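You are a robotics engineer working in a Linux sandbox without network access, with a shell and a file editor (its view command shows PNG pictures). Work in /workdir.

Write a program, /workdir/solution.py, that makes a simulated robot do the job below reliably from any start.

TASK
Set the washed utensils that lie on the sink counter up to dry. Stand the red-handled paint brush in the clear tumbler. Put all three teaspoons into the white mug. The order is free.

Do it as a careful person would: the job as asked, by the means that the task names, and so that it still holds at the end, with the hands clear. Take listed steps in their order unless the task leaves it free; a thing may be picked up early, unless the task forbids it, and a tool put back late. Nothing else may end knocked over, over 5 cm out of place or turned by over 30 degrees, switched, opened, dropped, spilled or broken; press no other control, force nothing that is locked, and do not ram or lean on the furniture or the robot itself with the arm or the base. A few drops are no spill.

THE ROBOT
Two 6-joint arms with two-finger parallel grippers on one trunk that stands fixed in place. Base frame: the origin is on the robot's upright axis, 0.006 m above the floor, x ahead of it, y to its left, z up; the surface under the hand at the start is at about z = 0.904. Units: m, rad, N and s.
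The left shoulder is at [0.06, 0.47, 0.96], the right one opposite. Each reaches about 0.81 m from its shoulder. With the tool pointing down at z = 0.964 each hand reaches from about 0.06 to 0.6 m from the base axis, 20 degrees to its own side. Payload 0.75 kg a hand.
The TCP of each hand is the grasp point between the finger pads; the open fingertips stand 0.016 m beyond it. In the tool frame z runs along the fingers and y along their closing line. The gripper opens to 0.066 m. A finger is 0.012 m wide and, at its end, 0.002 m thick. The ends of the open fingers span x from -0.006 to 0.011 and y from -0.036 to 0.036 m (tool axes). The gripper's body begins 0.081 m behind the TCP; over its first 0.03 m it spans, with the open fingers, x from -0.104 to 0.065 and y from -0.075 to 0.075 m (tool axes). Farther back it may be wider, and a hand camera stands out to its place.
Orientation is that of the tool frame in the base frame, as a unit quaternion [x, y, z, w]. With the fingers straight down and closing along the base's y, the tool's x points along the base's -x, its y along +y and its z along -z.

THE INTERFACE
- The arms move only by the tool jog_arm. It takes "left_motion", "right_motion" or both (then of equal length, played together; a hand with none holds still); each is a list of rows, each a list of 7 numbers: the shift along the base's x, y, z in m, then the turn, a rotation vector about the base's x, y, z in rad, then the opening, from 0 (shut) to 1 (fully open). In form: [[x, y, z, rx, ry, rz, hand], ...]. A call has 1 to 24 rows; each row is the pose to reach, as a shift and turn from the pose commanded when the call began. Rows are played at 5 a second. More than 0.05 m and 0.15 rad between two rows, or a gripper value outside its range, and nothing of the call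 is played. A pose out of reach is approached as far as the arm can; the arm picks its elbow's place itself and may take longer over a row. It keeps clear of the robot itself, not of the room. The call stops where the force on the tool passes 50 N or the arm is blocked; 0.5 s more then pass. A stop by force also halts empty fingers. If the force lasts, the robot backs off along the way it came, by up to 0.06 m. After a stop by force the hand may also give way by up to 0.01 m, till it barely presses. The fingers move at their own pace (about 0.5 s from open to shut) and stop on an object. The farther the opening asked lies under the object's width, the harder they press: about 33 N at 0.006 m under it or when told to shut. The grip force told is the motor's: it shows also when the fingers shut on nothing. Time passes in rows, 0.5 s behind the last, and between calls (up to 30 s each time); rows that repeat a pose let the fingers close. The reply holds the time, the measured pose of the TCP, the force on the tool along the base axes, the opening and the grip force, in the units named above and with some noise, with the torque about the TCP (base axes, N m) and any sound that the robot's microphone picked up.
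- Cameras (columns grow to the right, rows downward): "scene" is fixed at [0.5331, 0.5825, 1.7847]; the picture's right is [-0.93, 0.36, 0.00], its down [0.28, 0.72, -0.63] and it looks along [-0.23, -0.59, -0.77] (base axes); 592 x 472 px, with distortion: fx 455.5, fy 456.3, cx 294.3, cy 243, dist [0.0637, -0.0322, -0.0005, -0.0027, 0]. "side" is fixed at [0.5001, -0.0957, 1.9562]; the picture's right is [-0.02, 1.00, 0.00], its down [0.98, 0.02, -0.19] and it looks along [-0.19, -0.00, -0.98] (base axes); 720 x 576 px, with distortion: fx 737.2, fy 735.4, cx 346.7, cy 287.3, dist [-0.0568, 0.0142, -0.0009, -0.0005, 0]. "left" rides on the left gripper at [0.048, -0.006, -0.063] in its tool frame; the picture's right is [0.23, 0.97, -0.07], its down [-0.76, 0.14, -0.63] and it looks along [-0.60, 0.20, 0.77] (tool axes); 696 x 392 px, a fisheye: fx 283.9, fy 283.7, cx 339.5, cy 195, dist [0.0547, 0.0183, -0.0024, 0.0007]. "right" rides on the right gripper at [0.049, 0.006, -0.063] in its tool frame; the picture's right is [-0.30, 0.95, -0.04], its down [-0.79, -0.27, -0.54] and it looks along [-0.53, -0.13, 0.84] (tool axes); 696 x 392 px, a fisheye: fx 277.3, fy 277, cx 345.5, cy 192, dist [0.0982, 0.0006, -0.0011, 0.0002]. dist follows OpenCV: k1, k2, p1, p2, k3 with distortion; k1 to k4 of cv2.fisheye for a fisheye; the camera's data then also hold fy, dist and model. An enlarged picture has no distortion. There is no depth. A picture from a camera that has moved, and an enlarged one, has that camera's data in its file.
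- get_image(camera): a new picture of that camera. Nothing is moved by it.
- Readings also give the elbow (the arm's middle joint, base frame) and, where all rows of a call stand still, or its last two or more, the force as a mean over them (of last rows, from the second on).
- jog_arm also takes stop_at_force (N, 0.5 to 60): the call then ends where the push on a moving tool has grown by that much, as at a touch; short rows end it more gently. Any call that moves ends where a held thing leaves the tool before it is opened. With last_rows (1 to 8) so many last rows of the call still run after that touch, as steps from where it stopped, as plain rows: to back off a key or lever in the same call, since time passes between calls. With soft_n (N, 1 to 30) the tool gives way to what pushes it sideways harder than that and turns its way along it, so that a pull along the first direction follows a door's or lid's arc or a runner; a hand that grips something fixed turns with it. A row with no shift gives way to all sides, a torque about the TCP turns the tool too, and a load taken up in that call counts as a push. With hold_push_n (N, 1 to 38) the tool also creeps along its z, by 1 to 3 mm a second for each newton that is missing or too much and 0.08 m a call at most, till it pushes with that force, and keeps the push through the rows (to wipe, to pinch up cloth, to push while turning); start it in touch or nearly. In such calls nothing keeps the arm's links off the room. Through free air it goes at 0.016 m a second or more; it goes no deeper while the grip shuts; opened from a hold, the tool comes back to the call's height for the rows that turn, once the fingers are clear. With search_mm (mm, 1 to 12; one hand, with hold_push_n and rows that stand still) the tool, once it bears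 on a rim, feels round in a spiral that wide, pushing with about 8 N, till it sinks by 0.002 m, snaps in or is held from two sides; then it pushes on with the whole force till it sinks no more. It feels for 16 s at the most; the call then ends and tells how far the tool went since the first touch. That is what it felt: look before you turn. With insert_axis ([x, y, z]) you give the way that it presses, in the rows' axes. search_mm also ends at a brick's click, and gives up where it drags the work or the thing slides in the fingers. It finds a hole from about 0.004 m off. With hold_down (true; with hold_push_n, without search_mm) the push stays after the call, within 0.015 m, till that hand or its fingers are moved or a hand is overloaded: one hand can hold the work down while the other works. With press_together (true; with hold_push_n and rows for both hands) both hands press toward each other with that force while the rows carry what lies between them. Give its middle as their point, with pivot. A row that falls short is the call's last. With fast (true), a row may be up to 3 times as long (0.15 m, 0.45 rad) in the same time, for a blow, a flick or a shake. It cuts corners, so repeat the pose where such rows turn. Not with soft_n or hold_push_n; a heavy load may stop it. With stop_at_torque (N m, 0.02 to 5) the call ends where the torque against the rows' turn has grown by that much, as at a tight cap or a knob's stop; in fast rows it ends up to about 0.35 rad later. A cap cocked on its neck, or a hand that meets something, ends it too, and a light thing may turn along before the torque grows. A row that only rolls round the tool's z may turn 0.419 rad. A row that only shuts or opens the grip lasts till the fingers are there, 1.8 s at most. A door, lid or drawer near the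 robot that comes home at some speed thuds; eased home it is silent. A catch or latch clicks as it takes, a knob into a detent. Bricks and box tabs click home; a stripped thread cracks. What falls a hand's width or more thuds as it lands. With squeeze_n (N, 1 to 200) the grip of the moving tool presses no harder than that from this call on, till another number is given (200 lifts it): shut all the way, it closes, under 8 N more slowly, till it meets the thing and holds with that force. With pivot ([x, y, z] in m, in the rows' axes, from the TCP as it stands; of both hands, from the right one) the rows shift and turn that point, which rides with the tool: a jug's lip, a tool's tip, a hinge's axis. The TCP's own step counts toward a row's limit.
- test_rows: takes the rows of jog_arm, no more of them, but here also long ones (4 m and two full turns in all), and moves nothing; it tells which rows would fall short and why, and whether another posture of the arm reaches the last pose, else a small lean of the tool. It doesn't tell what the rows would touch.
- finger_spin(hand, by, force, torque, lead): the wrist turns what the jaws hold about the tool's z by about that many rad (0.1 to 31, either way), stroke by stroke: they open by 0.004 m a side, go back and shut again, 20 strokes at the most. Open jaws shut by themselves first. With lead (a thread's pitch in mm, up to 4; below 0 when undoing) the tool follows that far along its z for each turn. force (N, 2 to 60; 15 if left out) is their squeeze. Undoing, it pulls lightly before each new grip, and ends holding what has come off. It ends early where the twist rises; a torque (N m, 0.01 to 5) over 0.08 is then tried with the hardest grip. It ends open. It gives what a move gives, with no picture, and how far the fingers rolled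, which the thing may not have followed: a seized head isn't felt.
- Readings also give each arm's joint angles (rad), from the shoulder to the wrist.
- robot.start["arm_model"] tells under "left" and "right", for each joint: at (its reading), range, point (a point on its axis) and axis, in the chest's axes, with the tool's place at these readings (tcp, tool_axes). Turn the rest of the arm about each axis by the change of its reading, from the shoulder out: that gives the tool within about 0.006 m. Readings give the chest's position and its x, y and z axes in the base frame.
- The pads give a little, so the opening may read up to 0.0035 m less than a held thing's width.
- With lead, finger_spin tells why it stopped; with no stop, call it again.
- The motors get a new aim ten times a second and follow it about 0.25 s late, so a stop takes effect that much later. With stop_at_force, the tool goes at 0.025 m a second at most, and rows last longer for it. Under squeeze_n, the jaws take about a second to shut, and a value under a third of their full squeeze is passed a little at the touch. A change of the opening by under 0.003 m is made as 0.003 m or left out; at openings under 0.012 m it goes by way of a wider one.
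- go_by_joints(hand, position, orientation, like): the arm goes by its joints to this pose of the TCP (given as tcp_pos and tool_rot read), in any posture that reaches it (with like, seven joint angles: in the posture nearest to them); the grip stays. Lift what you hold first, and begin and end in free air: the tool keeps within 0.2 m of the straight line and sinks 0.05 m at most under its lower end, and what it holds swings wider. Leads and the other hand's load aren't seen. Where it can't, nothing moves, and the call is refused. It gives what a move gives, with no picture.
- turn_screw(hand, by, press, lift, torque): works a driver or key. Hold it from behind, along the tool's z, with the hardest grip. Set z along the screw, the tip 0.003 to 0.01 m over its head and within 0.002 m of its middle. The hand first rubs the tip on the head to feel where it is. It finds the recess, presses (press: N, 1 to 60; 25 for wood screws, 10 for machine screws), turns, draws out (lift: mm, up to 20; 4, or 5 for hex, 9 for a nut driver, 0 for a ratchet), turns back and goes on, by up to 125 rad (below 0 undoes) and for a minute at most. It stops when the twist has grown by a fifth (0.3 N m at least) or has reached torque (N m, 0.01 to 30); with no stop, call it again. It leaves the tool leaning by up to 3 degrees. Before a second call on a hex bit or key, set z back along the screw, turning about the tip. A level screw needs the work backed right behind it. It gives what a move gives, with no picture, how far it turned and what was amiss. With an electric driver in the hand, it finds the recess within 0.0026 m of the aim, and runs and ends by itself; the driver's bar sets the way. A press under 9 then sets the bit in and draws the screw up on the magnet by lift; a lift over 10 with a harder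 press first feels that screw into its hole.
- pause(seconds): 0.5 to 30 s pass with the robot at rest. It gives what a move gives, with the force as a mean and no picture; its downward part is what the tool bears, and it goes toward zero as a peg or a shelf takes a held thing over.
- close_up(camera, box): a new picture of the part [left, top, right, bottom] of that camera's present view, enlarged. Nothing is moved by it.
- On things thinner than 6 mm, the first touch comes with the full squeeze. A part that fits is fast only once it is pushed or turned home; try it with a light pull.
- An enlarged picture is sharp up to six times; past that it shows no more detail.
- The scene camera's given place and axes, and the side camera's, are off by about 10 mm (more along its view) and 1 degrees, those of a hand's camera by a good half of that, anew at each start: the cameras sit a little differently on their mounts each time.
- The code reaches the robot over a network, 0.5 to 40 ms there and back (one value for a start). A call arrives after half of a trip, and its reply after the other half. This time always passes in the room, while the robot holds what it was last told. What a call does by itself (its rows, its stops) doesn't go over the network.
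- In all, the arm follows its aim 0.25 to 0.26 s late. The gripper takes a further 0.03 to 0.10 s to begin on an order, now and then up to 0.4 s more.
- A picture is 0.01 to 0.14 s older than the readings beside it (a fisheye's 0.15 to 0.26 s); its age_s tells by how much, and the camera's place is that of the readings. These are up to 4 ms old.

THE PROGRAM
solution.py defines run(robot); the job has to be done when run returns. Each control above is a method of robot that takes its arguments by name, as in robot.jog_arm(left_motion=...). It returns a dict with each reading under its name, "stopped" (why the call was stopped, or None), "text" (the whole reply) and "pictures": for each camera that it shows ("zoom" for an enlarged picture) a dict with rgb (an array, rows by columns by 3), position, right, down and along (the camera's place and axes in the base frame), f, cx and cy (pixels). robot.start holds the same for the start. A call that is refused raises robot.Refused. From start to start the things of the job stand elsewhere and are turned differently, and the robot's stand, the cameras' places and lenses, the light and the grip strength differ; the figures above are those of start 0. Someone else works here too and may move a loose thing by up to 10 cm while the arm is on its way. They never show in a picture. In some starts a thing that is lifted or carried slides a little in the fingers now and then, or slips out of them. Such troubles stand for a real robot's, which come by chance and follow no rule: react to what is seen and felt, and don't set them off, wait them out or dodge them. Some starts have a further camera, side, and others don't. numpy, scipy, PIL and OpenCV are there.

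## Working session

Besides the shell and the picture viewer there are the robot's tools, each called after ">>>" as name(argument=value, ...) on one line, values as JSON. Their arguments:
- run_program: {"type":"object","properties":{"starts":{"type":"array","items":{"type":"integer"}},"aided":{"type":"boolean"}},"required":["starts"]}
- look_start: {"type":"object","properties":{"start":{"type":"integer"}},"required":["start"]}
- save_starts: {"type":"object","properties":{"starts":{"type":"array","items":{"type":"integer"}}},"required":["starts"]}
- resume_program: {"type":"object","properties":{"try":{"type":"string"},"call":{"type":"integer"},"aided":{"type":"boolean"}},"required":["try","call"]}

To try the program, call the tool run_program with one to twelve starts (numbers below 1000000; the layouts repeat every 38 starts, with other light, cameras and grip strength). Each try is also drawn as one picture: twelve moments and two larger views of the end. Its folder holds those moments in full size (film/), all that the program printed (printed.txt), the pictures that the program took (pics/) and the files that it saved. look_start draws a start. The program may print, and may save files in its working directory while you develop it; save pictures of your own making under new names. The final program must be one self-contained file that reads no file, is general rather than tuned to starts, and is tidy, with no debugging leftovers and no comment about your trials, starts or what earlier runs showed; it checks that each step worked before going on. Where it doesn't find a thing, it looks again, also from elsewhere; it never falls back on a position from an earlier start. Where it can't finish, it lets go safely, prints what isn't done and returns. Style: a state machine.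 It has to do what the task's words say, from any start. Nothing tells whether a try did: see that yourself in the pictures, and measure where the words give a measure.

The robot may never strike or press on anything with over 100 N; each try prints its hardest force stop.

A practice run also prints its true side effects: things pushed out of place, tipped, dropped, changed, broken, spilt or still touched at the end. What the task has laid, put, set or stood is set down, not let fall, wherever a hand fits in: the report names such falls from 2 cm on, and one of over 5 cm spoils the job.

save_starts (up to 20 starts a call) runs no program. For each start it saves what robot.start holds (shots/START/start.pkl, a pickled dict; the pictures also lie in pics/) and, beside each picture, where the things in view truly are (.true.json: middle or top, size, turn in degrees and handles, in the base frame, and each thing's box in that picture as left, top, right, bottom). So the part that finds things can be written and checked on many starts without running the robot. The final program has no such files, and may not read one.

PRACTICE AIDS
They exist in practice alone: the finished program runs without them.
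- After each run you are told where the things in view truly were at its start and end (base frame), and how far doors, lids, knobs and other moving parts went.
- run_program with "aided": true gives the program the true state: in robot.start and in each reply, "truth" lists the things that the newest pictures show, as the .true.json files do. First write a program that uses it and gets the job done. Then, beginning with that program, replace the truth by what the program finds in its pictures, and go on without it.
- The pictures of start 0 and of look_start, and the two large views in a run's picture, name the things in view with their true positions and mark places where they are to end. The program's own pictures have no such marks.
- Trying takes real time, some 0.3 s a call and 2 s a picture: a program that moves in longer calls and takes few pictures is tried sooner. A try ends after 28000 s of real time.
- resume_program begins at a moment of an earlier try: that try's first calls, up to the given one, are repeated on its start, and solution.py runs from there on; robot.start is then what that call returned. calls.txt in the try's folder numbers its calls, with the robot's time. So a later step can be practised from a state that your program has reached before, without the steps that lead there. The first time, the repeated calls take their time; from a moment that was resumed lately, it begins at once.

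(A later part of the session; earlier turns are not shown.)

```bash
cd /workdir && cat src/build.sh && wc -l src/*.py && src/build.sh dev && wc -l solution.py && cat src/p3.py
```

```text
#!/bin/bash
# usage: build.sh [dev|noside|final]
cd /workdir/src
cat p[1-9].py > ../solution.py
if [ "$1" != final ]; then cat devtail.py >> ../solution.py; [ "$1" = noside ] && echo "NO_SIDE = True" >> ../solution.py || echo "NO_SIDE = False" >> ../solution.py; fi
python3 -c "import ast;ast.parse(open('/workdir/solution.py').read())" && wc -l ../solution.py
   57 src/devtail.py
  196 src/p1.py
  168 src/p2.py
  318 src/p3.py
  252 src/p4.py
  230 src/p5.py
  149 src/p6.py
  320 src/p7.py
 1690 total
1691 ../solution.py
1691 solution.py


# ---------------------------------------------------------------- the things

@dataclass(frozen=True)
class Grip:
    at: float           # place along the utensil
    top: float          # how high the utensil is there
    cost: float         # how ill it suits putting the utensil into its vessel


@dataclass(frozen=True)
class Goal:
    utensil: str
    count: int
    vessel: str
    floor: float        # height of the vessel's inner bottom
    lower_end: int      # the end that goes in: 1 for the head, -1 for the handle
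    stances: tuple      # lean, distance of the lower end from the axis against that lean, and cost


SPOONS_IN_MUG = Goal("teaspoon", 3, "mug", 0.007, 1, (
    (0.45, 0.02, 0.0), (0.3, 0.02, 0.3), (0.15, 0.02, 0.9), (0.03, 0.02, 2.5), (-0.25, -0.005, 6.0)))
BRUSH_IN_TUMBLER = Goal("paint brush", 1, "tumbler", 0.014, -1, (
    (0.48, 0.017, 0.0), (0.35, 0.014, 0.6), (0.2, 0.008, 1.8)))
GOALS = (SPOONS_IN_MUG, BRUSH_IN_TUMBLER)


class Shape:
    """A kind of utensil as it lies, with x from its handle to its head. The profile is given in mm."""

    def __init__(self, goal, along, half_width, height, neck, supports, size_spread, grips):
        self.goal, self.size_spread, self.grips = goal, size_spread, grips
        self.profile = MM * np.array([along, half_width, height], float)
        side = self.profile.T
        ring = np.vstack([side, side[::-1] * [1, -1, 1], side[:1]])
        run = np.r_[0, np.cumsum(length(np.diff(ring, axis=0)))]
        self.points = np.stack([np.interp(np.linspace(0, run[-1], 81), run, column) for column in ring.T], -1)
        self.handle, self.head = self.points[self.points[:, 0] < neck * MM], self.points[self.points[:, 0] > neck * MM]
        self.supports = MM * vector(supports, 0, 0)
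        self.tip = vector(goal.lower_end * side[-1, 0], 0, min(self.section(goal.lower_end)[1], 0.008))

    def section(self, at):
        """Width and height at a place along the utensil."""
        return 2 * np.interp(at, *self.profile[:2]), np.interp(at, *self.profile[::2])


SPOON = Shape(
    SPOONS_IN_MUG,
    along=[-70, -66, -56, -44, -30, -15, 0, 10, 18, 23, 26, 29, 33, 39, 46, 54, 61, 66, 70],
    half_width=[1.2, 4.3, 4.1, 3.9, 3.6, 2.7, 1.9, 1.7, 1.6, 2.9, 4.5, 8, 11.5, 13.8, 14.2, 13.2, 10.5, 7.5, 1.5],
    height=[1.5, 2, 2.5, 3, 4.7, 8, 11.5, 13, 13.5, 12, 10, 9.5, 9, 9, 9, 9.5, 9.7, 9.5, 9.5],
    neck=22, supports=[-68, 42, 50], size_spread=0.0,
    grips=[Grip(-0.03, 0.005, 0.5), Grip(-0.022, 0.0065, 0.0), Grip(-0.012, 0.0087, 0.0), Grip(-0.005, 0.0103, 3.0)])

BRUSH = Shape(
    BRUSH_IN_TUMBLER,
    along=[-103, -100, -92, -75, -55, -28, -15, 0, 13, 48, 100, 103],
    half_width=[2, 7, 12, 14, 12.5, 9.5, 11.5, 19, 23, 23.5, 24, 22],
    height=[12, 12, 12, 12, 12, 12, 12, 12, 13, 14, 12, 11],
    neck=13, supports=[-95, 45, 100], size_spread=0.08,
    grips=[Grip(0.028, 0.015, 0.0), Grip(-0.028, 0.0145, 2.5)])


@dataclass(eq=False)
class Utensil:
    """A utensil; the pose of one that is held is given in the tool frame."""
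    shape: Shape
    pose: np.ndarray
    size: float = 1.0

    @property
    def goal(self):
        return self.shape.goal

    @property
    def points(self):
        return self.outlines(self.pose)

    @property
    def tip(self):
        """The end that goes into the vessel."""
        return place(self.pose, self.shape.tip[None] * self.size)[0]

    def outlines(self, poses):
        return place(poses, self.shape.points * self.size)


@dataclass(eq=False)
class Vessel:
    """An upright round thing, given by the middle line of its rim: x, y, height and radius."""
    name: str
    rim: np.ndarray
    seen_by: set        # the cameras from which the room doesn't hide it

    @property
    def centre(self):
        return vector(*self.rim[:2], 0.0)

    @property
    def height(self):
        return self.rim[2]

    @property
    def radius(self):
        return self.rim[3]


CIRCLE = compass(np.linspace(0, 2 * np.pi, 49))
YAWS = np.radians(np.arange(0, 360, 6))


def rim_lines(trials):
    """Circles from rows of x, y, height and radius."""
    return trials[..., None, :3] + trials[..., None, 3:] * CIRCLE


# ---------------------------------------------------------------- finding things

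def sample(image, pixels):
    return cv2.remap(image, pixels, None, cv2.INTER_LINEAR)


def outline_score(views, lines):
    """How well each polyline follows edges in the views: about 0 by chance, 1 at the best."""
    total, seen = 0.0, 0.0
    for view in views:
        pixels = view.project(lines)
        middle, (dx, dy) = (pixels[:, 1:] + pixels[:, :-1]) / 2, np.moveaxis(np.diff(pixels, axis=1), -1, 0)
        edges = sample(view.edges, middle)
        along = (edges[..., 0] * (dx * dx - dy * dy) + edges[..., 1] * 2 * dx * dy) / (dx * dx + dy * dy + 1e-6)
        total, seen = total + along.mean(1), seen + sample(view.clear, middle).mean(1)
    return total / np.maximum(seen, 0.4 * len(views))


def fit_outline(views, lines, start, spread, draws=100):
    """Searches around the start for the values whose outline fits best; gives them and their score."""
    random, best = np.random.default_rng(0), np.asarray(start, float)
    for shrink in 0.55 ** np.arange(5):
        trials = np.vstack([best, best + shrink * random.uniform(-1, 1, (draws * len(best), len(best))) * spread])
        scores = outline_score(views, lines(trials))
        best = trials[scores.argmax()]
    return best, scores.max()


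def fit_lying(views, utensil, reach):
    def poses(trials):
        return utensil.pose @ frame(vector(trials[..., 0], trials[..., 1], 0), turn("z", trials[..., 2]))

    def lines(trials):
        return place(poses(trials), utensil.shape.points * trials[:, 3, None, None])

    best, score = fit_outline(views, lines, [0, 0, 0, utensil.size], [reach, reach, 0.08, utensil.shape.size_spread])
    return Utensil(utensil.shape, poses(best), best[3]), score


def aligned(view, line):
    """The view, shifted by the few millimetres that make the line fit it best."""
    shift, _ = fit_outline([view], lambda trials: line + trials[:, None] @ view.pose[:3, :2].T, [0, 0], 0.004)
    twin = copy(view)
    twin.pose = view.pose @ frame([*-shift, 0])
    return twin


def fit_held(views, tool, held, may_have_rolled):
    """The utensil as it now sits in the fingers, and its score in the hand camera's view, which comes first."""
    at = np.linalg.inv(held.pose)[0] @ [0.003, 0, 0.01, 1] + np.array([-0.006, 0.006])
    ends = place(held.pose, vector(at, 0, held.shape.section(at)[1]))
    pads = frame(ends.mean(0), turn("y", np.arctan2(ends[0, 2] - ends[1, 2], ends[1, 0] - ends[0, 0])))

    def poses(trials):
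        axes = turn("y", trials[..., 4]) @ turn("z", trials[..., 5]) @ turn("x", trials[..., 3])
        return pads @ frame(trials[..., :3], axes) @ np.linalg.inv(pads) @ held.pose

    def lines(trials):
        return held.outlines(tool @ poses(trials))

    def refined(guess, bonus):
        near, _ = fit_outline(soft, lines, guess, [0.003, 0.001, 0.002, 0.15, 0.06, 0.03], 40)
        sharp = views[:1] + [aligned(view, lines(near)) for view in views[1:]]
        best, score = fit_outline(sharp, lines, near, [0.002, 0.001, 0.001, 0.1, 0.04, 0.02], 60)
        return score + bonus, replace(held, pose=poses(best)), outline_score(views[:1], lines(best)[None])[0]

    soft = [view.softened() for view in views]
    fits = [refined(np.zeros(6), 0.04)]
    for roll in (0, 1.5, -1.5) if may_have_rolled else (0,):
        rough, _ = fit_outline(soft, lines, [0, 0, 0, roll, 0, 0], [0.018, 0.001, 0.002, 0.3, 0.5, 0.08], 200)
        fits.append(refined(rough, 0.0))
    return max(fits, key=lambda fit: fit[0])[1:]


def leaning(utensil, tips, way, lean, spin):
    """Poses of the utensil standing on these tips: leaning that way, and spun about its own length."""
    upright = turn("z", np.pi) @ turn("y", np.pi / 2) @ turn("z", np.pi * (utensil.goal.lower_end < 0))
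    axes = turn("z", way) @ turn("y", lean) @ turn("z", spin) @ upright
    return frame(tips, axes) @ frame(-utensil.shape.tip * utensil.size)


def may_lean(utensil, pose, vessel):
    """Points that a utensil may come to fill after it is let go at this pose in the vessel."""
    way = bearing(-utensil.goal.lower_end * pose[:3, 0]) + np.linspace(-0.4, 0.4, 5)[:, None]
    offset = np.array([0.015, 0.03])
    tips = vessel.centre + utensil.goal.floor * UP - offset[:, None] * compass(way)
    lean = np.arctan2(vessel.radius - 0.005 + offset, vessel.height - utensil.goal.floor)
    return utensil.outlines(leaning(utensil, tips, way, lean, 0.0)).reshape(-1, 3)


def over_the_wall(view, vessel):
    """The view without what the vessel's near wall hides, unless that is of glass."""
    twin, rim = copy(view), rim_lines(vessel.rim)
    if vessel.name != "tumbler":
        twin.hide(np.vstack([rim, rim * [1, 1, 0]]), rim if view.pose[2, 3] > vessel.height else None)
    return twin


def find_standing(views, vessel, utensil):
    """The utensils like this one that stand on the vessel's bottom and lean on its rim."""
    def poses(trials):
        tips = vessel.centre + trials[..., :3]
        along = unit(vessel.rim[:3] + vector(trials[..., 3], trials[..., 4], 0) - tips)
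        return leaning(utensil, tips, bearing(along), np.arccos(along[..., 2]), trials[..., 5])

    def lines(trials):
        return utensil.outlines(poses(trials))

    views = [over_the_wall(view, vessel) for view in views]
    way, aside, out, rise, inset, spin = np.random.default_rng(0).uniform(
        [0, -1, 0.01, 0, 0, -1], [2 * np.pi, 1, 0.03, 0.01, 0.014, 1], (12000, 6)).T
    trials = np.c_[(utensil.goal.floor + rise)[:, None] * UP - out[:, None] * compass(way + aside**3),
                   (vessel.radius - inset)[:, None] * compass(way)[:, :2], np.pi * spin**3]
    rough_lines, found = lines(trials)[:, ::2], []
    for _ in range(utensil.goal.count):
        likeliest = np.argsort(outline_score([view.softened() for view in views], rough_lines))[-8:]
        best, score = max((fit_outline(views, lines, guess, [0.005, 0.005, 0.004, 0.003, 0.003, 0.4], 60)
                           for guess in trials[likeliest]), key=lambda fit: fit[1])
        if score < 0.32:
            break
        found.append(replace(utensil, pose=poses(best)))
        for view in views:
            unexplained = cv2.polylines(np.ones_like(view.clear), [np.round(view.project(lines(best))).astype(np.int32)],
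                                        True, 0, 5)
            view.edges = view.edges * unexplained[..., None]
    return found


def peaks(image, apart, least, most):
    """Row and column of the highest local maxima."""
    found = np.argwhere((image == ndimage.maximum_filter(image, apart)) & (image > least))
    return found[np.argsort(-image[tuple(found.T)])][:most]


class EdgeMap:
    """The edges that the views have in common, layer by layer above the counter."""

    def __init__(self, views, grid):
        self.views, self.grid, self.layers = views, grid, {}

    def layer(self, height):
        if height not in self.layers:
            seen = [view.covers(self.grid, height)[..., None] for view in self.views]
            edges = [edge_field(view.flat(view.rgb, self.grid, height)) for view in self.views]
            mean = sum(e * s for e, s in zip(edges, seen)) / (sum(seen) + 1)
            self.layers[height] = mean - blur(mean, 0.02 / self.grid.cell)
        return self.layers[height]

    def scan(self, line, height):
        """The score of a level outline with its origin at each cell."""
        half = int(np.abs(line[:, :2]).max() / self.grid.cell) + 1
        columns, rows = np.round((line[1:, :2] + line[:-1, :2]) / 2 / self.grid.cell).astype(int).T + half
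        angles = 2 * bearing(np.diff(line, axis=0))
        score = 0.0
        for channel, weights in enumerate((np.cos(angles), np.sin(angles))):
            kernel = np.zeros((2 * half + 1, 2 * half + 1), np.float32)
            np.add.at(kernel, (rows, columns), weights / len(weights))
            score = score + cv2.filter2D(self.layer(height)[..., channel], -1, kernel)
        return score


def contrast(image, line, cell):
    """At each cell: the image's mean inside an outline, less its mean in a band around it."""
    band = int(0.012 / cell)
    half = int(np.abs(line[:, :2]).max() / cell) + band + 1
    inside = np.zeros((2 * half + 1, 2 * half + 1), np.float32)
    cv2.fillPoly(inside, [np.round(line[:, :2] / cell + half).astype(np.int32)], 1.0)
    around = cv2.dilate(inside, disc(band)) - cv2.dilate(inside, disc(band // 3))
    return cv2.filter2D(image, -1, inside / inside.sum() - around / around.sum())


def redness(rgb):
    """Near 1 for a pure red, 0 for terracotta and everything paler."""
    red, green, blue = np.moveaxis(rgb.astype(np.float32), -1, 0)
    return np.clip((red - 2.0 * green + 0.5 * np.minimum(blue, green)) / (red + 30) * 2 - 0.2, 0, 1)


def rim_shift(views, vessel, reach):
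    """How far the vessel stands from its supposed place; None if the views show that it isn't within reach of it."""
    shifts, missed = [], False
    for view in views:
        in_sight = sample(view.clear, view.project(rim_lines(vessel.rim))[None]).mean()
        if view.camera in vessel.seen_by and in_sight > 0.35 and unit(view.pose[:3, 3] - vessel.rim[:3])[2] > 0.3:
            rim, score = fit_outline([view], rim_lines, vessel.rim, [reach, reach, 0, 0.001], int(12000 * reach))
            log('   rim', vessel.name, view.camera, f'{score:.2f} {in_sight:.2f}', ((rim - vessel.rim)[:2] * 1e3).round())
            if score > 0.5:
                shifts.append((rim - vessel.rim)[:3] * (in_sight > 0.55))
            missed |= in_sight > 0.5
    if shifts:
        return np.median(shifts, 0)
    return None if missed else np.zeros(3)


def red_spots(views):
    """Rough places of what looks like the brush's handle, the likeliest first."""
    grid, votes = Grid([0.45, 0.0], 0.9, 0.005), 0.0
    for view in views:
        red = view.flat(redness(view.rgb), grid) * view.covers(grid)
        score = np.max([contrast(red, BRUSH.handle @ turn("z", yaw).T, grid.cell) for yaw in YAWS[::3]], 0)
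        votes = votes + blur(cv2.dilate(score, disc(8)), 6)
    return [grid.points(cell[::-1]) for cell in peaks(votes, 80, 0.03, 3)]
```

```bash
cd /workdir && cat src/p4.py; cat dev/lib.py; cat dev/flip.py
```

```text
# ---------------------------------------------------------------- free space

class Room:
    """Where the counter is bare, and how high the rest may be, judged by the sight lines that reach bare stone."""

    TALLEST = 0.6
    DOUBT = 0.01        # how far edges and corners may stand out beyond what is seen of them
    LEVELS = np.arange(0.07, 0.35, 0.01)

    def __init__(self, views, grid, shoulder, idle_arm, earlier=None):
        self.fine, self.grid = grid.coarser(2), grid.coarser(8)
        self.agreement = self.compare(views, grid)
        bare = np.array([blur(image, 2) > 0.55 for image in self.agreement])
        labels, _ = ndimage.label(cv2.morphologyEx((bare.sum(0) >= 2).astype(np.uint8), cv2.MORPH_OPEN, disc(4)))
        self.bare = (labels > 0) & (np.bincount(labels.ravel())[labels] * self.fine.cell**2 > 0.01)
        self.heights = self.carve(views, bare & self.bare)
        if earlier:
            self.bare, self.depth = self.bare | earlier.bare, earlier.depth
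            self.heights = np.minimum(self.heights, earlier.heights)
        else:
            self.depth, along = self.counter_axes(shoulder)
            self.heights[self.sink_end(views, along) & (self.heights > 0.1)] = 0.1
            self.heights[self.depth < 0.02] = 0.0
        self.heights[cKDTree(idle_arm * [1, 1, 0]).query(self.grid.points())[0] < 0.03] = self.TALLEST
        inner = cv2.erode(cv2.dilate(self.bare[::4, ::4].astype(np.uint8), disc(6)), disc(12))
        self.outside = ndimage.distance_transform_edt(inner == 0) * self.grid.cell
        self.leave_out([], [])

    @staticmethod
    def compare(views, grid):
        """For each view, how well its speckle agrees with that of the others."""
        patterns = [view.speckle(grid) for view in views]
        total, window = sum(patterns), 4 * MM / grid.cell

        def local(first, second):
            return blur(first * second, window)[::2, ::2]

        return np.array([local(p, total - p) / np.sqrt((local(p, p) + 0.1) * (local(total - p, total - p) + 0.1))
                         for p in patterns])

    def carve(self, views, bare):
        heights = np.full((self.grid.size, self.grid.size), self.TALLEST)
        masks = [cv2.erode(mask.astype(np.float32), disc(2)) for mask in bare]
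        for level, (view, mask) in product(self.LEVELS[::-1], list(zip(views, masks))):
            eye = view.pose[:3, 3]
            if eye[2] > level + 0.01:
                ends = eye + (self.grid.points() - eye) * eye[2] / (eye[2] - level)
                heights[sample(mask, self.fine.cells(ends).astype(np.float32)) > 0.5] = level
        return heights * (heights > self.LEVELS[0])

    def counter_axes(self, shoulder):
        """Each cell's distance behind the counter's front edge, and along it from the middle of the grid."""
        cells = self.grid.points() - shoulder
        stone = np.vstack([cells[self.bare[::4, ::4]], cells.mean((0, 1))])
        normals = compass(np.radians(sorted(range(-80, 81), key=abs)))
        depths = stone @ normals.T
        edge = np.percentile(depths, 0.5, axis=0)
        best = np.argmax((depths < edge + 0.02).sum(0) * (edge > 0.05))
        return cells @ normals[best] - edge[best], (cells - stone[-1]) @ np.cross(UP, normals[best])

    def sink_end(self, views, along):
        """The front of the counter's paler end. The sink there shows no stone, and yet it is low."""
        pale = sum(view.flat(view.rgb.min(2) * view.clear, self.grid) for view in views)
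        seen = sum(view.flat(view.clear, self.grid) for view in views)
        ends = [(way * along > 0) & (self.depth < np.minimum(0.24 + 0.5 * way * along, 0.34)) for way in (1, -1)]
        hidden = (self.heights > 0) & (self.depth > 0.05)
        return max(ends, key=lambda end: pale[end & hidden].sum() / (seen[end & hidden].sum() + 100))

    def leave_out(self, vessels, utensils):
        """Makes the distance field of everything but these things, whose shapes are known more exactly."""
        islands, _ = ndimage.label(self.heights > 0, np.ones((3, 3)))
        away = cKDTree(np.vstack([-UP, *(utensil.points for utensil in utensils)])).query(self.grid.points())[0] > 0.03
        heights = self.heights * np.isin(islands, islands[away | (self.heights > 0.14)])
        for vessel in vessels:
            apart = length(self.grid.points() - vessel.centre) - vessel.radius
            heights[(apart < 0.015) | (apart < 0.06) & (heights < vessel.height + 0.06)] = 0.0
        solid = np.arange(50)[:, None, None] * self.grid.cell < heights - 1e-6
        field = (ndimage.distance_transform_edt(~solid) - ndimage.distance_transform_edt(solid)) * self.grid.cell
        self.field = field - np.clip(0.4 * field, 0, self.DOUBT)

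    def off_counter(self, points):
        """How far points lie outside the part of the counter where a falling thing would stay."""
        columns, rows = np.moveaxis(self.grid.cells(points), -1, 0)
        return ndimage.map_coordinates(self.outside, [rows, columns], order=1, mode="nearest")

    def targets(self):
        """Spots on and beside the bare stone, at which a survey should look."""
        near = cv2.dilate(self.bare[::4, ::4].astype(np.uint8), disc(6)) > 0
        near |= length(self.grid.points()[..., :2] - self.grid.centre) < 0.15
        return self.grid.points()[::3, ::3][(near & (self.depth > 0) & (self.depth < 0.5))[::3, ::3]]

    def distance(self, points):
        columns, rows = np.moveaxis(self.grid.cells(points), -1, 0)
        return ndimage.map_coordinates(self.field, [points[..., 2] / self.grid.cell, rows, columns],
                                       order=1, mode="nearest")


class Space:
    """The arm's clearance from the room, from upright cylinders and from single points."""

    def __init__(self, arm, room, vessels, points=()):
        self.arm, self.room, self.vessels = arm, room, vessels
        self.points = cKDTree(np.vstack([-UP, *points]))

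    def to_things(self, points, entered=None):
        least = np.ones(points.shape[:-1])
        for vessel in self.vessels:
            out = length((points - vessel.centre)[..., :2]) - vessel.radius
            out = (np.abs(out) if vessel is entered else out) - 0.0025
            over = points[..., 2] - vessel.height
            least = np.minimum(least, np.where((out > 0) & (over > 0), np.hypot(out, over), np.maximum(out, over)))
        low = points[..., 2] < self.points.maxes[2] + 0.04
        least[low] = np.minimum(least[low], self.points.query(points[low], distance_upper_bound=0.05)[0] - 0.003)
        return least

    def distance(self, points):
        return np.minimum(self.room.distance(points), self.to_things(points))

    def gaps(self, q, opening, held=None, entered=None):
        """At each posture, the gaps of hand, forearm and load to the counter, to the room and to the things.

        The fingers and their load may come down to the counter.
        """
        elbow, wrist, tool = self.arm.links(q)
        hand, forearm = place(tool, hand_points(opening)), np.linspace(elbow, wrist, 9, axis=-2)
        gaps = [hand[..., finger_points(opening)[..., 0].size:, 2], forearm[..., 2] - 0.05]
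        for points, radius in [(hand, 0.0), (forearm, 0.04)] + ([(place(tool, held.points), 0.0)] if held else []):
            gaps += [self.room.distance(points) - radius, self.to_things(points, entered) - radius]
        return np.stack([gap.min(-1) for gap in gaps], -1)

    def clearance(self, q, opening, held=None, entered=None):
        return self.gaps(q, opening, held, entered).min(-1)


class Scene:
    """What a survey shows: the room, the vessels, and the utensils on the counter and in the vessels."""

    def __init__(self, views, room, known_vessels, spoons_expected):
        self.views, self.room, self.grid = views, room, room.fine
        self.edges = EdgeMap(views, self.grid)
        self.stone = np.clip(np.sort(room.agreement, 0)[-3:].mean(0), 0, 1)
        shade = blur(self.mosaic([np.log(view.rgb + np.float32(20)).mean(2) for view in views], 0.0), 1.5)
        self.odd_shade = np.abs(shade - np.median(shade[room.bare]))
        self.vessels = self.find_vessels()
        self.recognise(known_vessels)
        self.lying = self.find_brush()
        self.lying += self.find_spoons(spoons_expected)
        self.standing = [utensil for shape in (SPOON, BRUSH) if self.vessel(shape.goal.vessel)
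                         for utensil in find_standing(views, self.vessel(shape.goal.vessel), Utensil(shape, np.eye(4)))]
        self.mug_handle = self.find_mug_handle()
        room.leave_out(self.vessels, self.lying)

    def vessel(self, name):
        return next((vessel for vessel in self.vessels if vessel.name == name), None)

    def read(self, image, points):
        return sample(image, self.grid.cells(points).astype(np.float32)[None])[0]

    def find_vessels(self):
        sizes = list(product((0.084, 0.089, 0.094, 0.099), (0.031, 0.035, 0.039)))
        scores = np.array([self.edges.scan(radius * CIRCLE, height) for height, radius in sizes])
        found = []
        for row, column in peaks(scores.max(0) * cv2.dilate(self.room.bare.astype(np.uint8), disc(24)), 41, 0.15, 5):
            guess = [*self.grid.points([column, row])[:2], *sizes[scores[:, row, column].argmax()]]
            rim, score = fit_outline(self.views, rim_lines, guess, [0.005, 0.005, 0.006, 0.004])
            if score > 0.5 and 0.027 < rim[3] < 0.043 and 0.078 < rim[2] < 0.108:
                cameras = {view.camera for view in self.views if outline_score([view], rim_lines(rim)[None]) > 0.4}
                found.append(Vessel(self.name_vessel(rim), rim, cameras))
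        return found

    def recognise(self, known):
        """Vessels keep their names when they are moved, and their places when they aren't seen."""
        unseen, unnamed = list(known), list(self.vessels)
        for old, new in sorted(product(known, self.vessels), key=lambda pair: length(pair[0].centre - pair[1].centre)):
            if old in unseen and new in unnamed and length(old.centre - new.centre) < 0.14:
                new.name = old.name
                if length(old.centre - new.centre) < 0.01:
                    new.seen_by |= old.seen_by
                unseen.remove(old)
                unnamed.remove(new)
        self.vessels += [old for old in unseen if not self.vessel(old.name)]

    def name_vessel(self, rim):
        """The stone shows through the tumbler; the taller mug is white all over; a jar only has a white lid."""
        middle, through, wall = rim_lines(rim * [1, 1, 0.9, 0.5]), [], []
        for view, agreement in zip(self.views, self.room.agreement):
            eye = view.pose[:3, 3]
            through.append(self.read(agreement, eye + (middle - eye) * eye[2] / (eye[2] - middle[0, 2])).mean())
            near = rim[:3] + rim[3] * compass(bearing(eye - rim[:3]) + np.linspace(-1, 1, 20))
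            pixels = view.project(np.array([near - 0.025 * UP, near, 2 * rim[:3] - near]))
            if sample(view.clear, pixels).mean() > 0.8:
                shades = np.median(sample(view.rgb, pixels)[..., 1], -1)
                wall.append(shades[0] / (shades[1:].max() + 1))
        if np.mean(sorted(through)[-2:]) - 0.32 > 20 * (rim[2] - 0.092) and max(through) > 0.25:
            return "tumbler"
        return "mug" if wall and np.median(wall) > 0.3 and rim[3] > 0.034 else "jar"

    def find_mug_handle(self):
        """Points on the mug's handle."""
        mug = self.vessel("mug")
        if mug is None:
            return np.zeros((0, 3))
        bow = np.linspace(0.15, np.pi, 14)
        sides = [vector(mug.radius + span * np.sin(bow), y, mug.height - 0.04 + span * np.cos(bow))
                 for span, y in ((0.031, 0), (0.038, 0), (0.035, 0.005), (0.035, -0.005))]
        loops = np.array([place(frame(mug.centre, turn("z", YAWS)), side) for side in sides])
        return np.vstack(loops[:, np.argmax(sum(outline_score(self.views, loop[:, :10]) for loop in loops))])

    def candidates(self, shape, image, part, most):
        """Fitted utensils where the edges follow the outline and the image stands out inside the given part."""
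        scores = np.array([self.edges.scan(shape.points @ spin.T, 0.008)
                           * np.maximum(contrast(image, part @ spin.T, self.grid.cell), 0) for spin in turn("z", YAWS)])
        for row, column in peaks(scores.max(0), 15, 0.01, most):
            pose = frame(self.grid.points([column, row]), turn("z", YAWS[scores[:, row, column].argmax()]))
            yield fit_lying(self.views, Utensil(shape, pose), 0.008)

    def mosaic(self, images, height):
        seen = [view.covers(self.grid, height) for view in self.views]
        total = sum(view.flat(image, self.grid, height) * s for view, image, s in zip(self.views, images, seen))
        return total / np.maximum(sum(seen), 1)

    def find_brush(self):
        found = self.candidates(BRUSH, self.mosaic([redness(view.rgb) for view in self.views], 0.012), BRUSH.handle, 3)
        return [brush for brush, score in found if score > 0.5][:1]

    def plausibility(self, spoon):
        """A true spoon has a clear bowl and plain stone to both sides, unlike the steel edges of the sink."""
        beside = spoon.shape.points[1:] + np.sign(spoon.shape.points[1:]) * [0, 0.012, 0]
        sides = place(spoon.pose, beside).reshape(2, -1, 3)
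        stone = min(self.read(self.stone, side).mean() for side in sides)
        shade = max(self.read(self.odd_shade, side).mean() for side in sides)
        bowl = outline_score(self.views, place(spoon.pose, spoon.shape.head)[None])[0]
        faults = [0.6 * (shade - 0.2), outline_score(self.views, sides).max() - 0.22, 0.62 - stone, 2 * (0.26 - bowl)]
        return bowl + stone / 2 - np.maximum(faults, 0).sum()

    def find_spoons(self, expected):
        """Spoons are narrow gaps in the stone's pattern that have the right outline."""
        filled = cv2.morphologyEx(self.stone, cv2.MORPH_CLOSE, disc(7))
        gaps = (filled - self.stone) * np.clip(4 * filled - 2, 0, 1)
        for brush in self.lying:
            cv2.fillPoly(gaps, [np.round(self.grid.cells(brush.points)).astype(np.int32)], 0.0)
        rated = [(score + self.plausibility(spoon), spoon) for spoon, score in self.candidates(SPOON, gaps, SPOON.points, 12)
                 if score > 0.35]
        spoons = []
        for rating, spoon in sorted(rated, key=lambda pair: -pair[0]):
            apart = [np.median(cKDTree(other.points).query(spoon.points)[0]) for other in self.lying + spoons]
            if min(apart, default=1) > 0.012 and rating > (1.03 if len(spoons) < expected else 1.17):
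                spoons.append(spoon)
        log('   spoons', [(round(float(r), 2), round(float(self.room.off_counter(s.pose[None, :3, 3])[0]), 2)) for r, s in rated if s in spoons], max([round(float(r), 2) for r, s in rated if all(length(s.pose[:3, 3] - o.pose[:3, 3]) > 0.04 for o in spoons)], default=0))
        return spoons[:SPOONS_IN_MUG.count]
import pickle,time,sys,glob
exec(''.join(open(f).read() for f in sorted(glob.glob('/workdir/src/p[1-9].py'))))
np.set_printoptions(precision=3,suppress=True,linewidth=200)
def unpack(d):
    L=d['lens']; T=d['told']
    v=View(d['camera'],dict(rgb=cv2.imdecode(d['rgb'],1),f=L[0,0],cx=L[0,2],cy=L[1,2],position=T[:3,3],right=T[:3,0],down=T[:3,1],along=T[:3,2]))
    v.pose=d['pose']; v.clear=cv2.imdecode(d['clear'],0).astype(np.float32); v.edges*=v.clear[...,None]
    return v
def load(f):
    d=pickle.load(open(f,'rb')); d['views']=[unpack(v) for v in d['views']]
    d['arm']=Arm(d['start'],d['side']); d['arm'].counter_height=d['z0']; d['grid']=Grid(d['centre'],0.5,1.25*MM)
    return d
def col(x,n=300): return cv2.resize(cv2.applyColorMap((np.clip(x,0,1)*255).astype(np.uint8),cv2.COLORMAP_TURBO),(n,n),interpolation=cv2.INTER_NEAREST)
def sheet(ims,n,f='/tmp/a.jpg'):
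    ims=list(ims)+[ims[0]*0]*(-len(ims)%n); cv2.imwrite(f,np.vstack([np.hstack(ims[i:i+n]) for i in range(0,len(ims),n)]).astype(np.uint8))
SURVEYS=sorted(glob.glob('/workdir/runs/00[78]_start*/001_survey.pkl'),key=lambda f:int(f.split('start')[1].split('/')[0]))
def tag(f): return f.split('start')[1].split('/')[0]
def log(*a): pass
def revive(x):
    if isinstance(x,str) and x.startswith('SHAPE:'): return globals()[x[6:]]
    if isinstance(x,(list,tuple)): return type(x)(revive(v) for v in x)
    if isinstance(x,dict) and 'CLASS' in x:
        c=globals()[x['CLASS']]; o=c.__new__(c); o.__dict__.update({k:revive(v) for k,v in x.items() if k!='CLASS'}); return o
    return x
def desc(g):
    z = g.tool[:3, 2]
    return f"{(g.tool @ [0.003, 0, 0.011, 1])[0]*1e3:.0f}/{np.degrees(np.arcsin(z[0])):.0f}/{np.degrees(np.arctan2(z[1],-z[2])):.0f}"
def dump(*a,**k): pass
light=lambda x:x
FAR=np.array([[5.,5,0]])

def run(robot):
    j = Job(Watch(robot)); j.do_locate(); j.do_survey(); hand, arm = j.hand, j.arm; used = []
    for k in range(3):
        opts = [(g.cost - (np.arctan2(g.tool[1, 2], -g.tool[2, 2]) / 0.25) ** 2 * 2.5, u, g) for u in j.scene.lying if u.goal.count == 3 and all(length(u.pose[:2, 3] - p) > 0.07 for p in used)
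                for g in workable(j.space(u), u, grasp_options(u, False)) if abs(g.tool[1, 2]) < 0.5 and abs(g.tool[0, 2]) < 0.2]
        if not opts: break
        _, j.target, j.grasp = min(opts, key=lambda o: o[0]); j.missed_at.append(j.target.pose[:3, 3]); log('flip', desc(j.grasp))
        if j.step(State.APPROACH) is not State.GRASP or j.step(State.GRASP) is not State.CARRY:
            j.step(State.RECOVER); j.do_survey(); continue
        space, room, n = j.space(), j.scene.room, 30000
        cells = room.grid.points()[cv2.erode((room.outside == 0).astype(np.uint8), disc(4)) > 0]
        r = j.random
        P = frame(cells[r.integers(len(cells), size=n)] + r.uniform(0.025, 0.06, n)[:, None] * UP, turn('z', r.uniform(0, 6.3, n)) @ turn('x', r.choice([-1, 1], n) * r.uniform(1.5, 2.3, n)))
        P = P[space.distance(j.held.outlines(P)[:, ::8] * [1, 1, 0]).min(1) > 0.02]
        q = arm.joints(P @ np.linalg.inv(j.held.pose)); ok = arm.slack(q) > 0.03; P, q = P[ok][:1500], q[ok][:1500]
        ok = space.clearance(q, 0.03, j.held) > 0.01; P, q = P[ok], q[ok]
        for i in np.argsort(P[:, 2, 2] + 3 * P[:, 2, 3])[:5]:
            if j.travel(space, q[i]):
                log('turned', P[i, 2, 2:]); used.append(P[i, :2, 3]); hand.set_fingers(0.03, 2); j.held = None
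                hand.glide(frame(0.04 * UP) @ hand.tool, SLOW); break
        else:
            j.regrasp = None; j.do_set_down(); used.append(hand.tool[:2, 3])
        j.do_survey()
        print(len(j.scene.lying), [(t['tilt'], round(t['foot_top_z'][1] - t['foot_top_z'][0], 3)) for t in j.robot.truth if t['name'] == 'teaspoon'])
```

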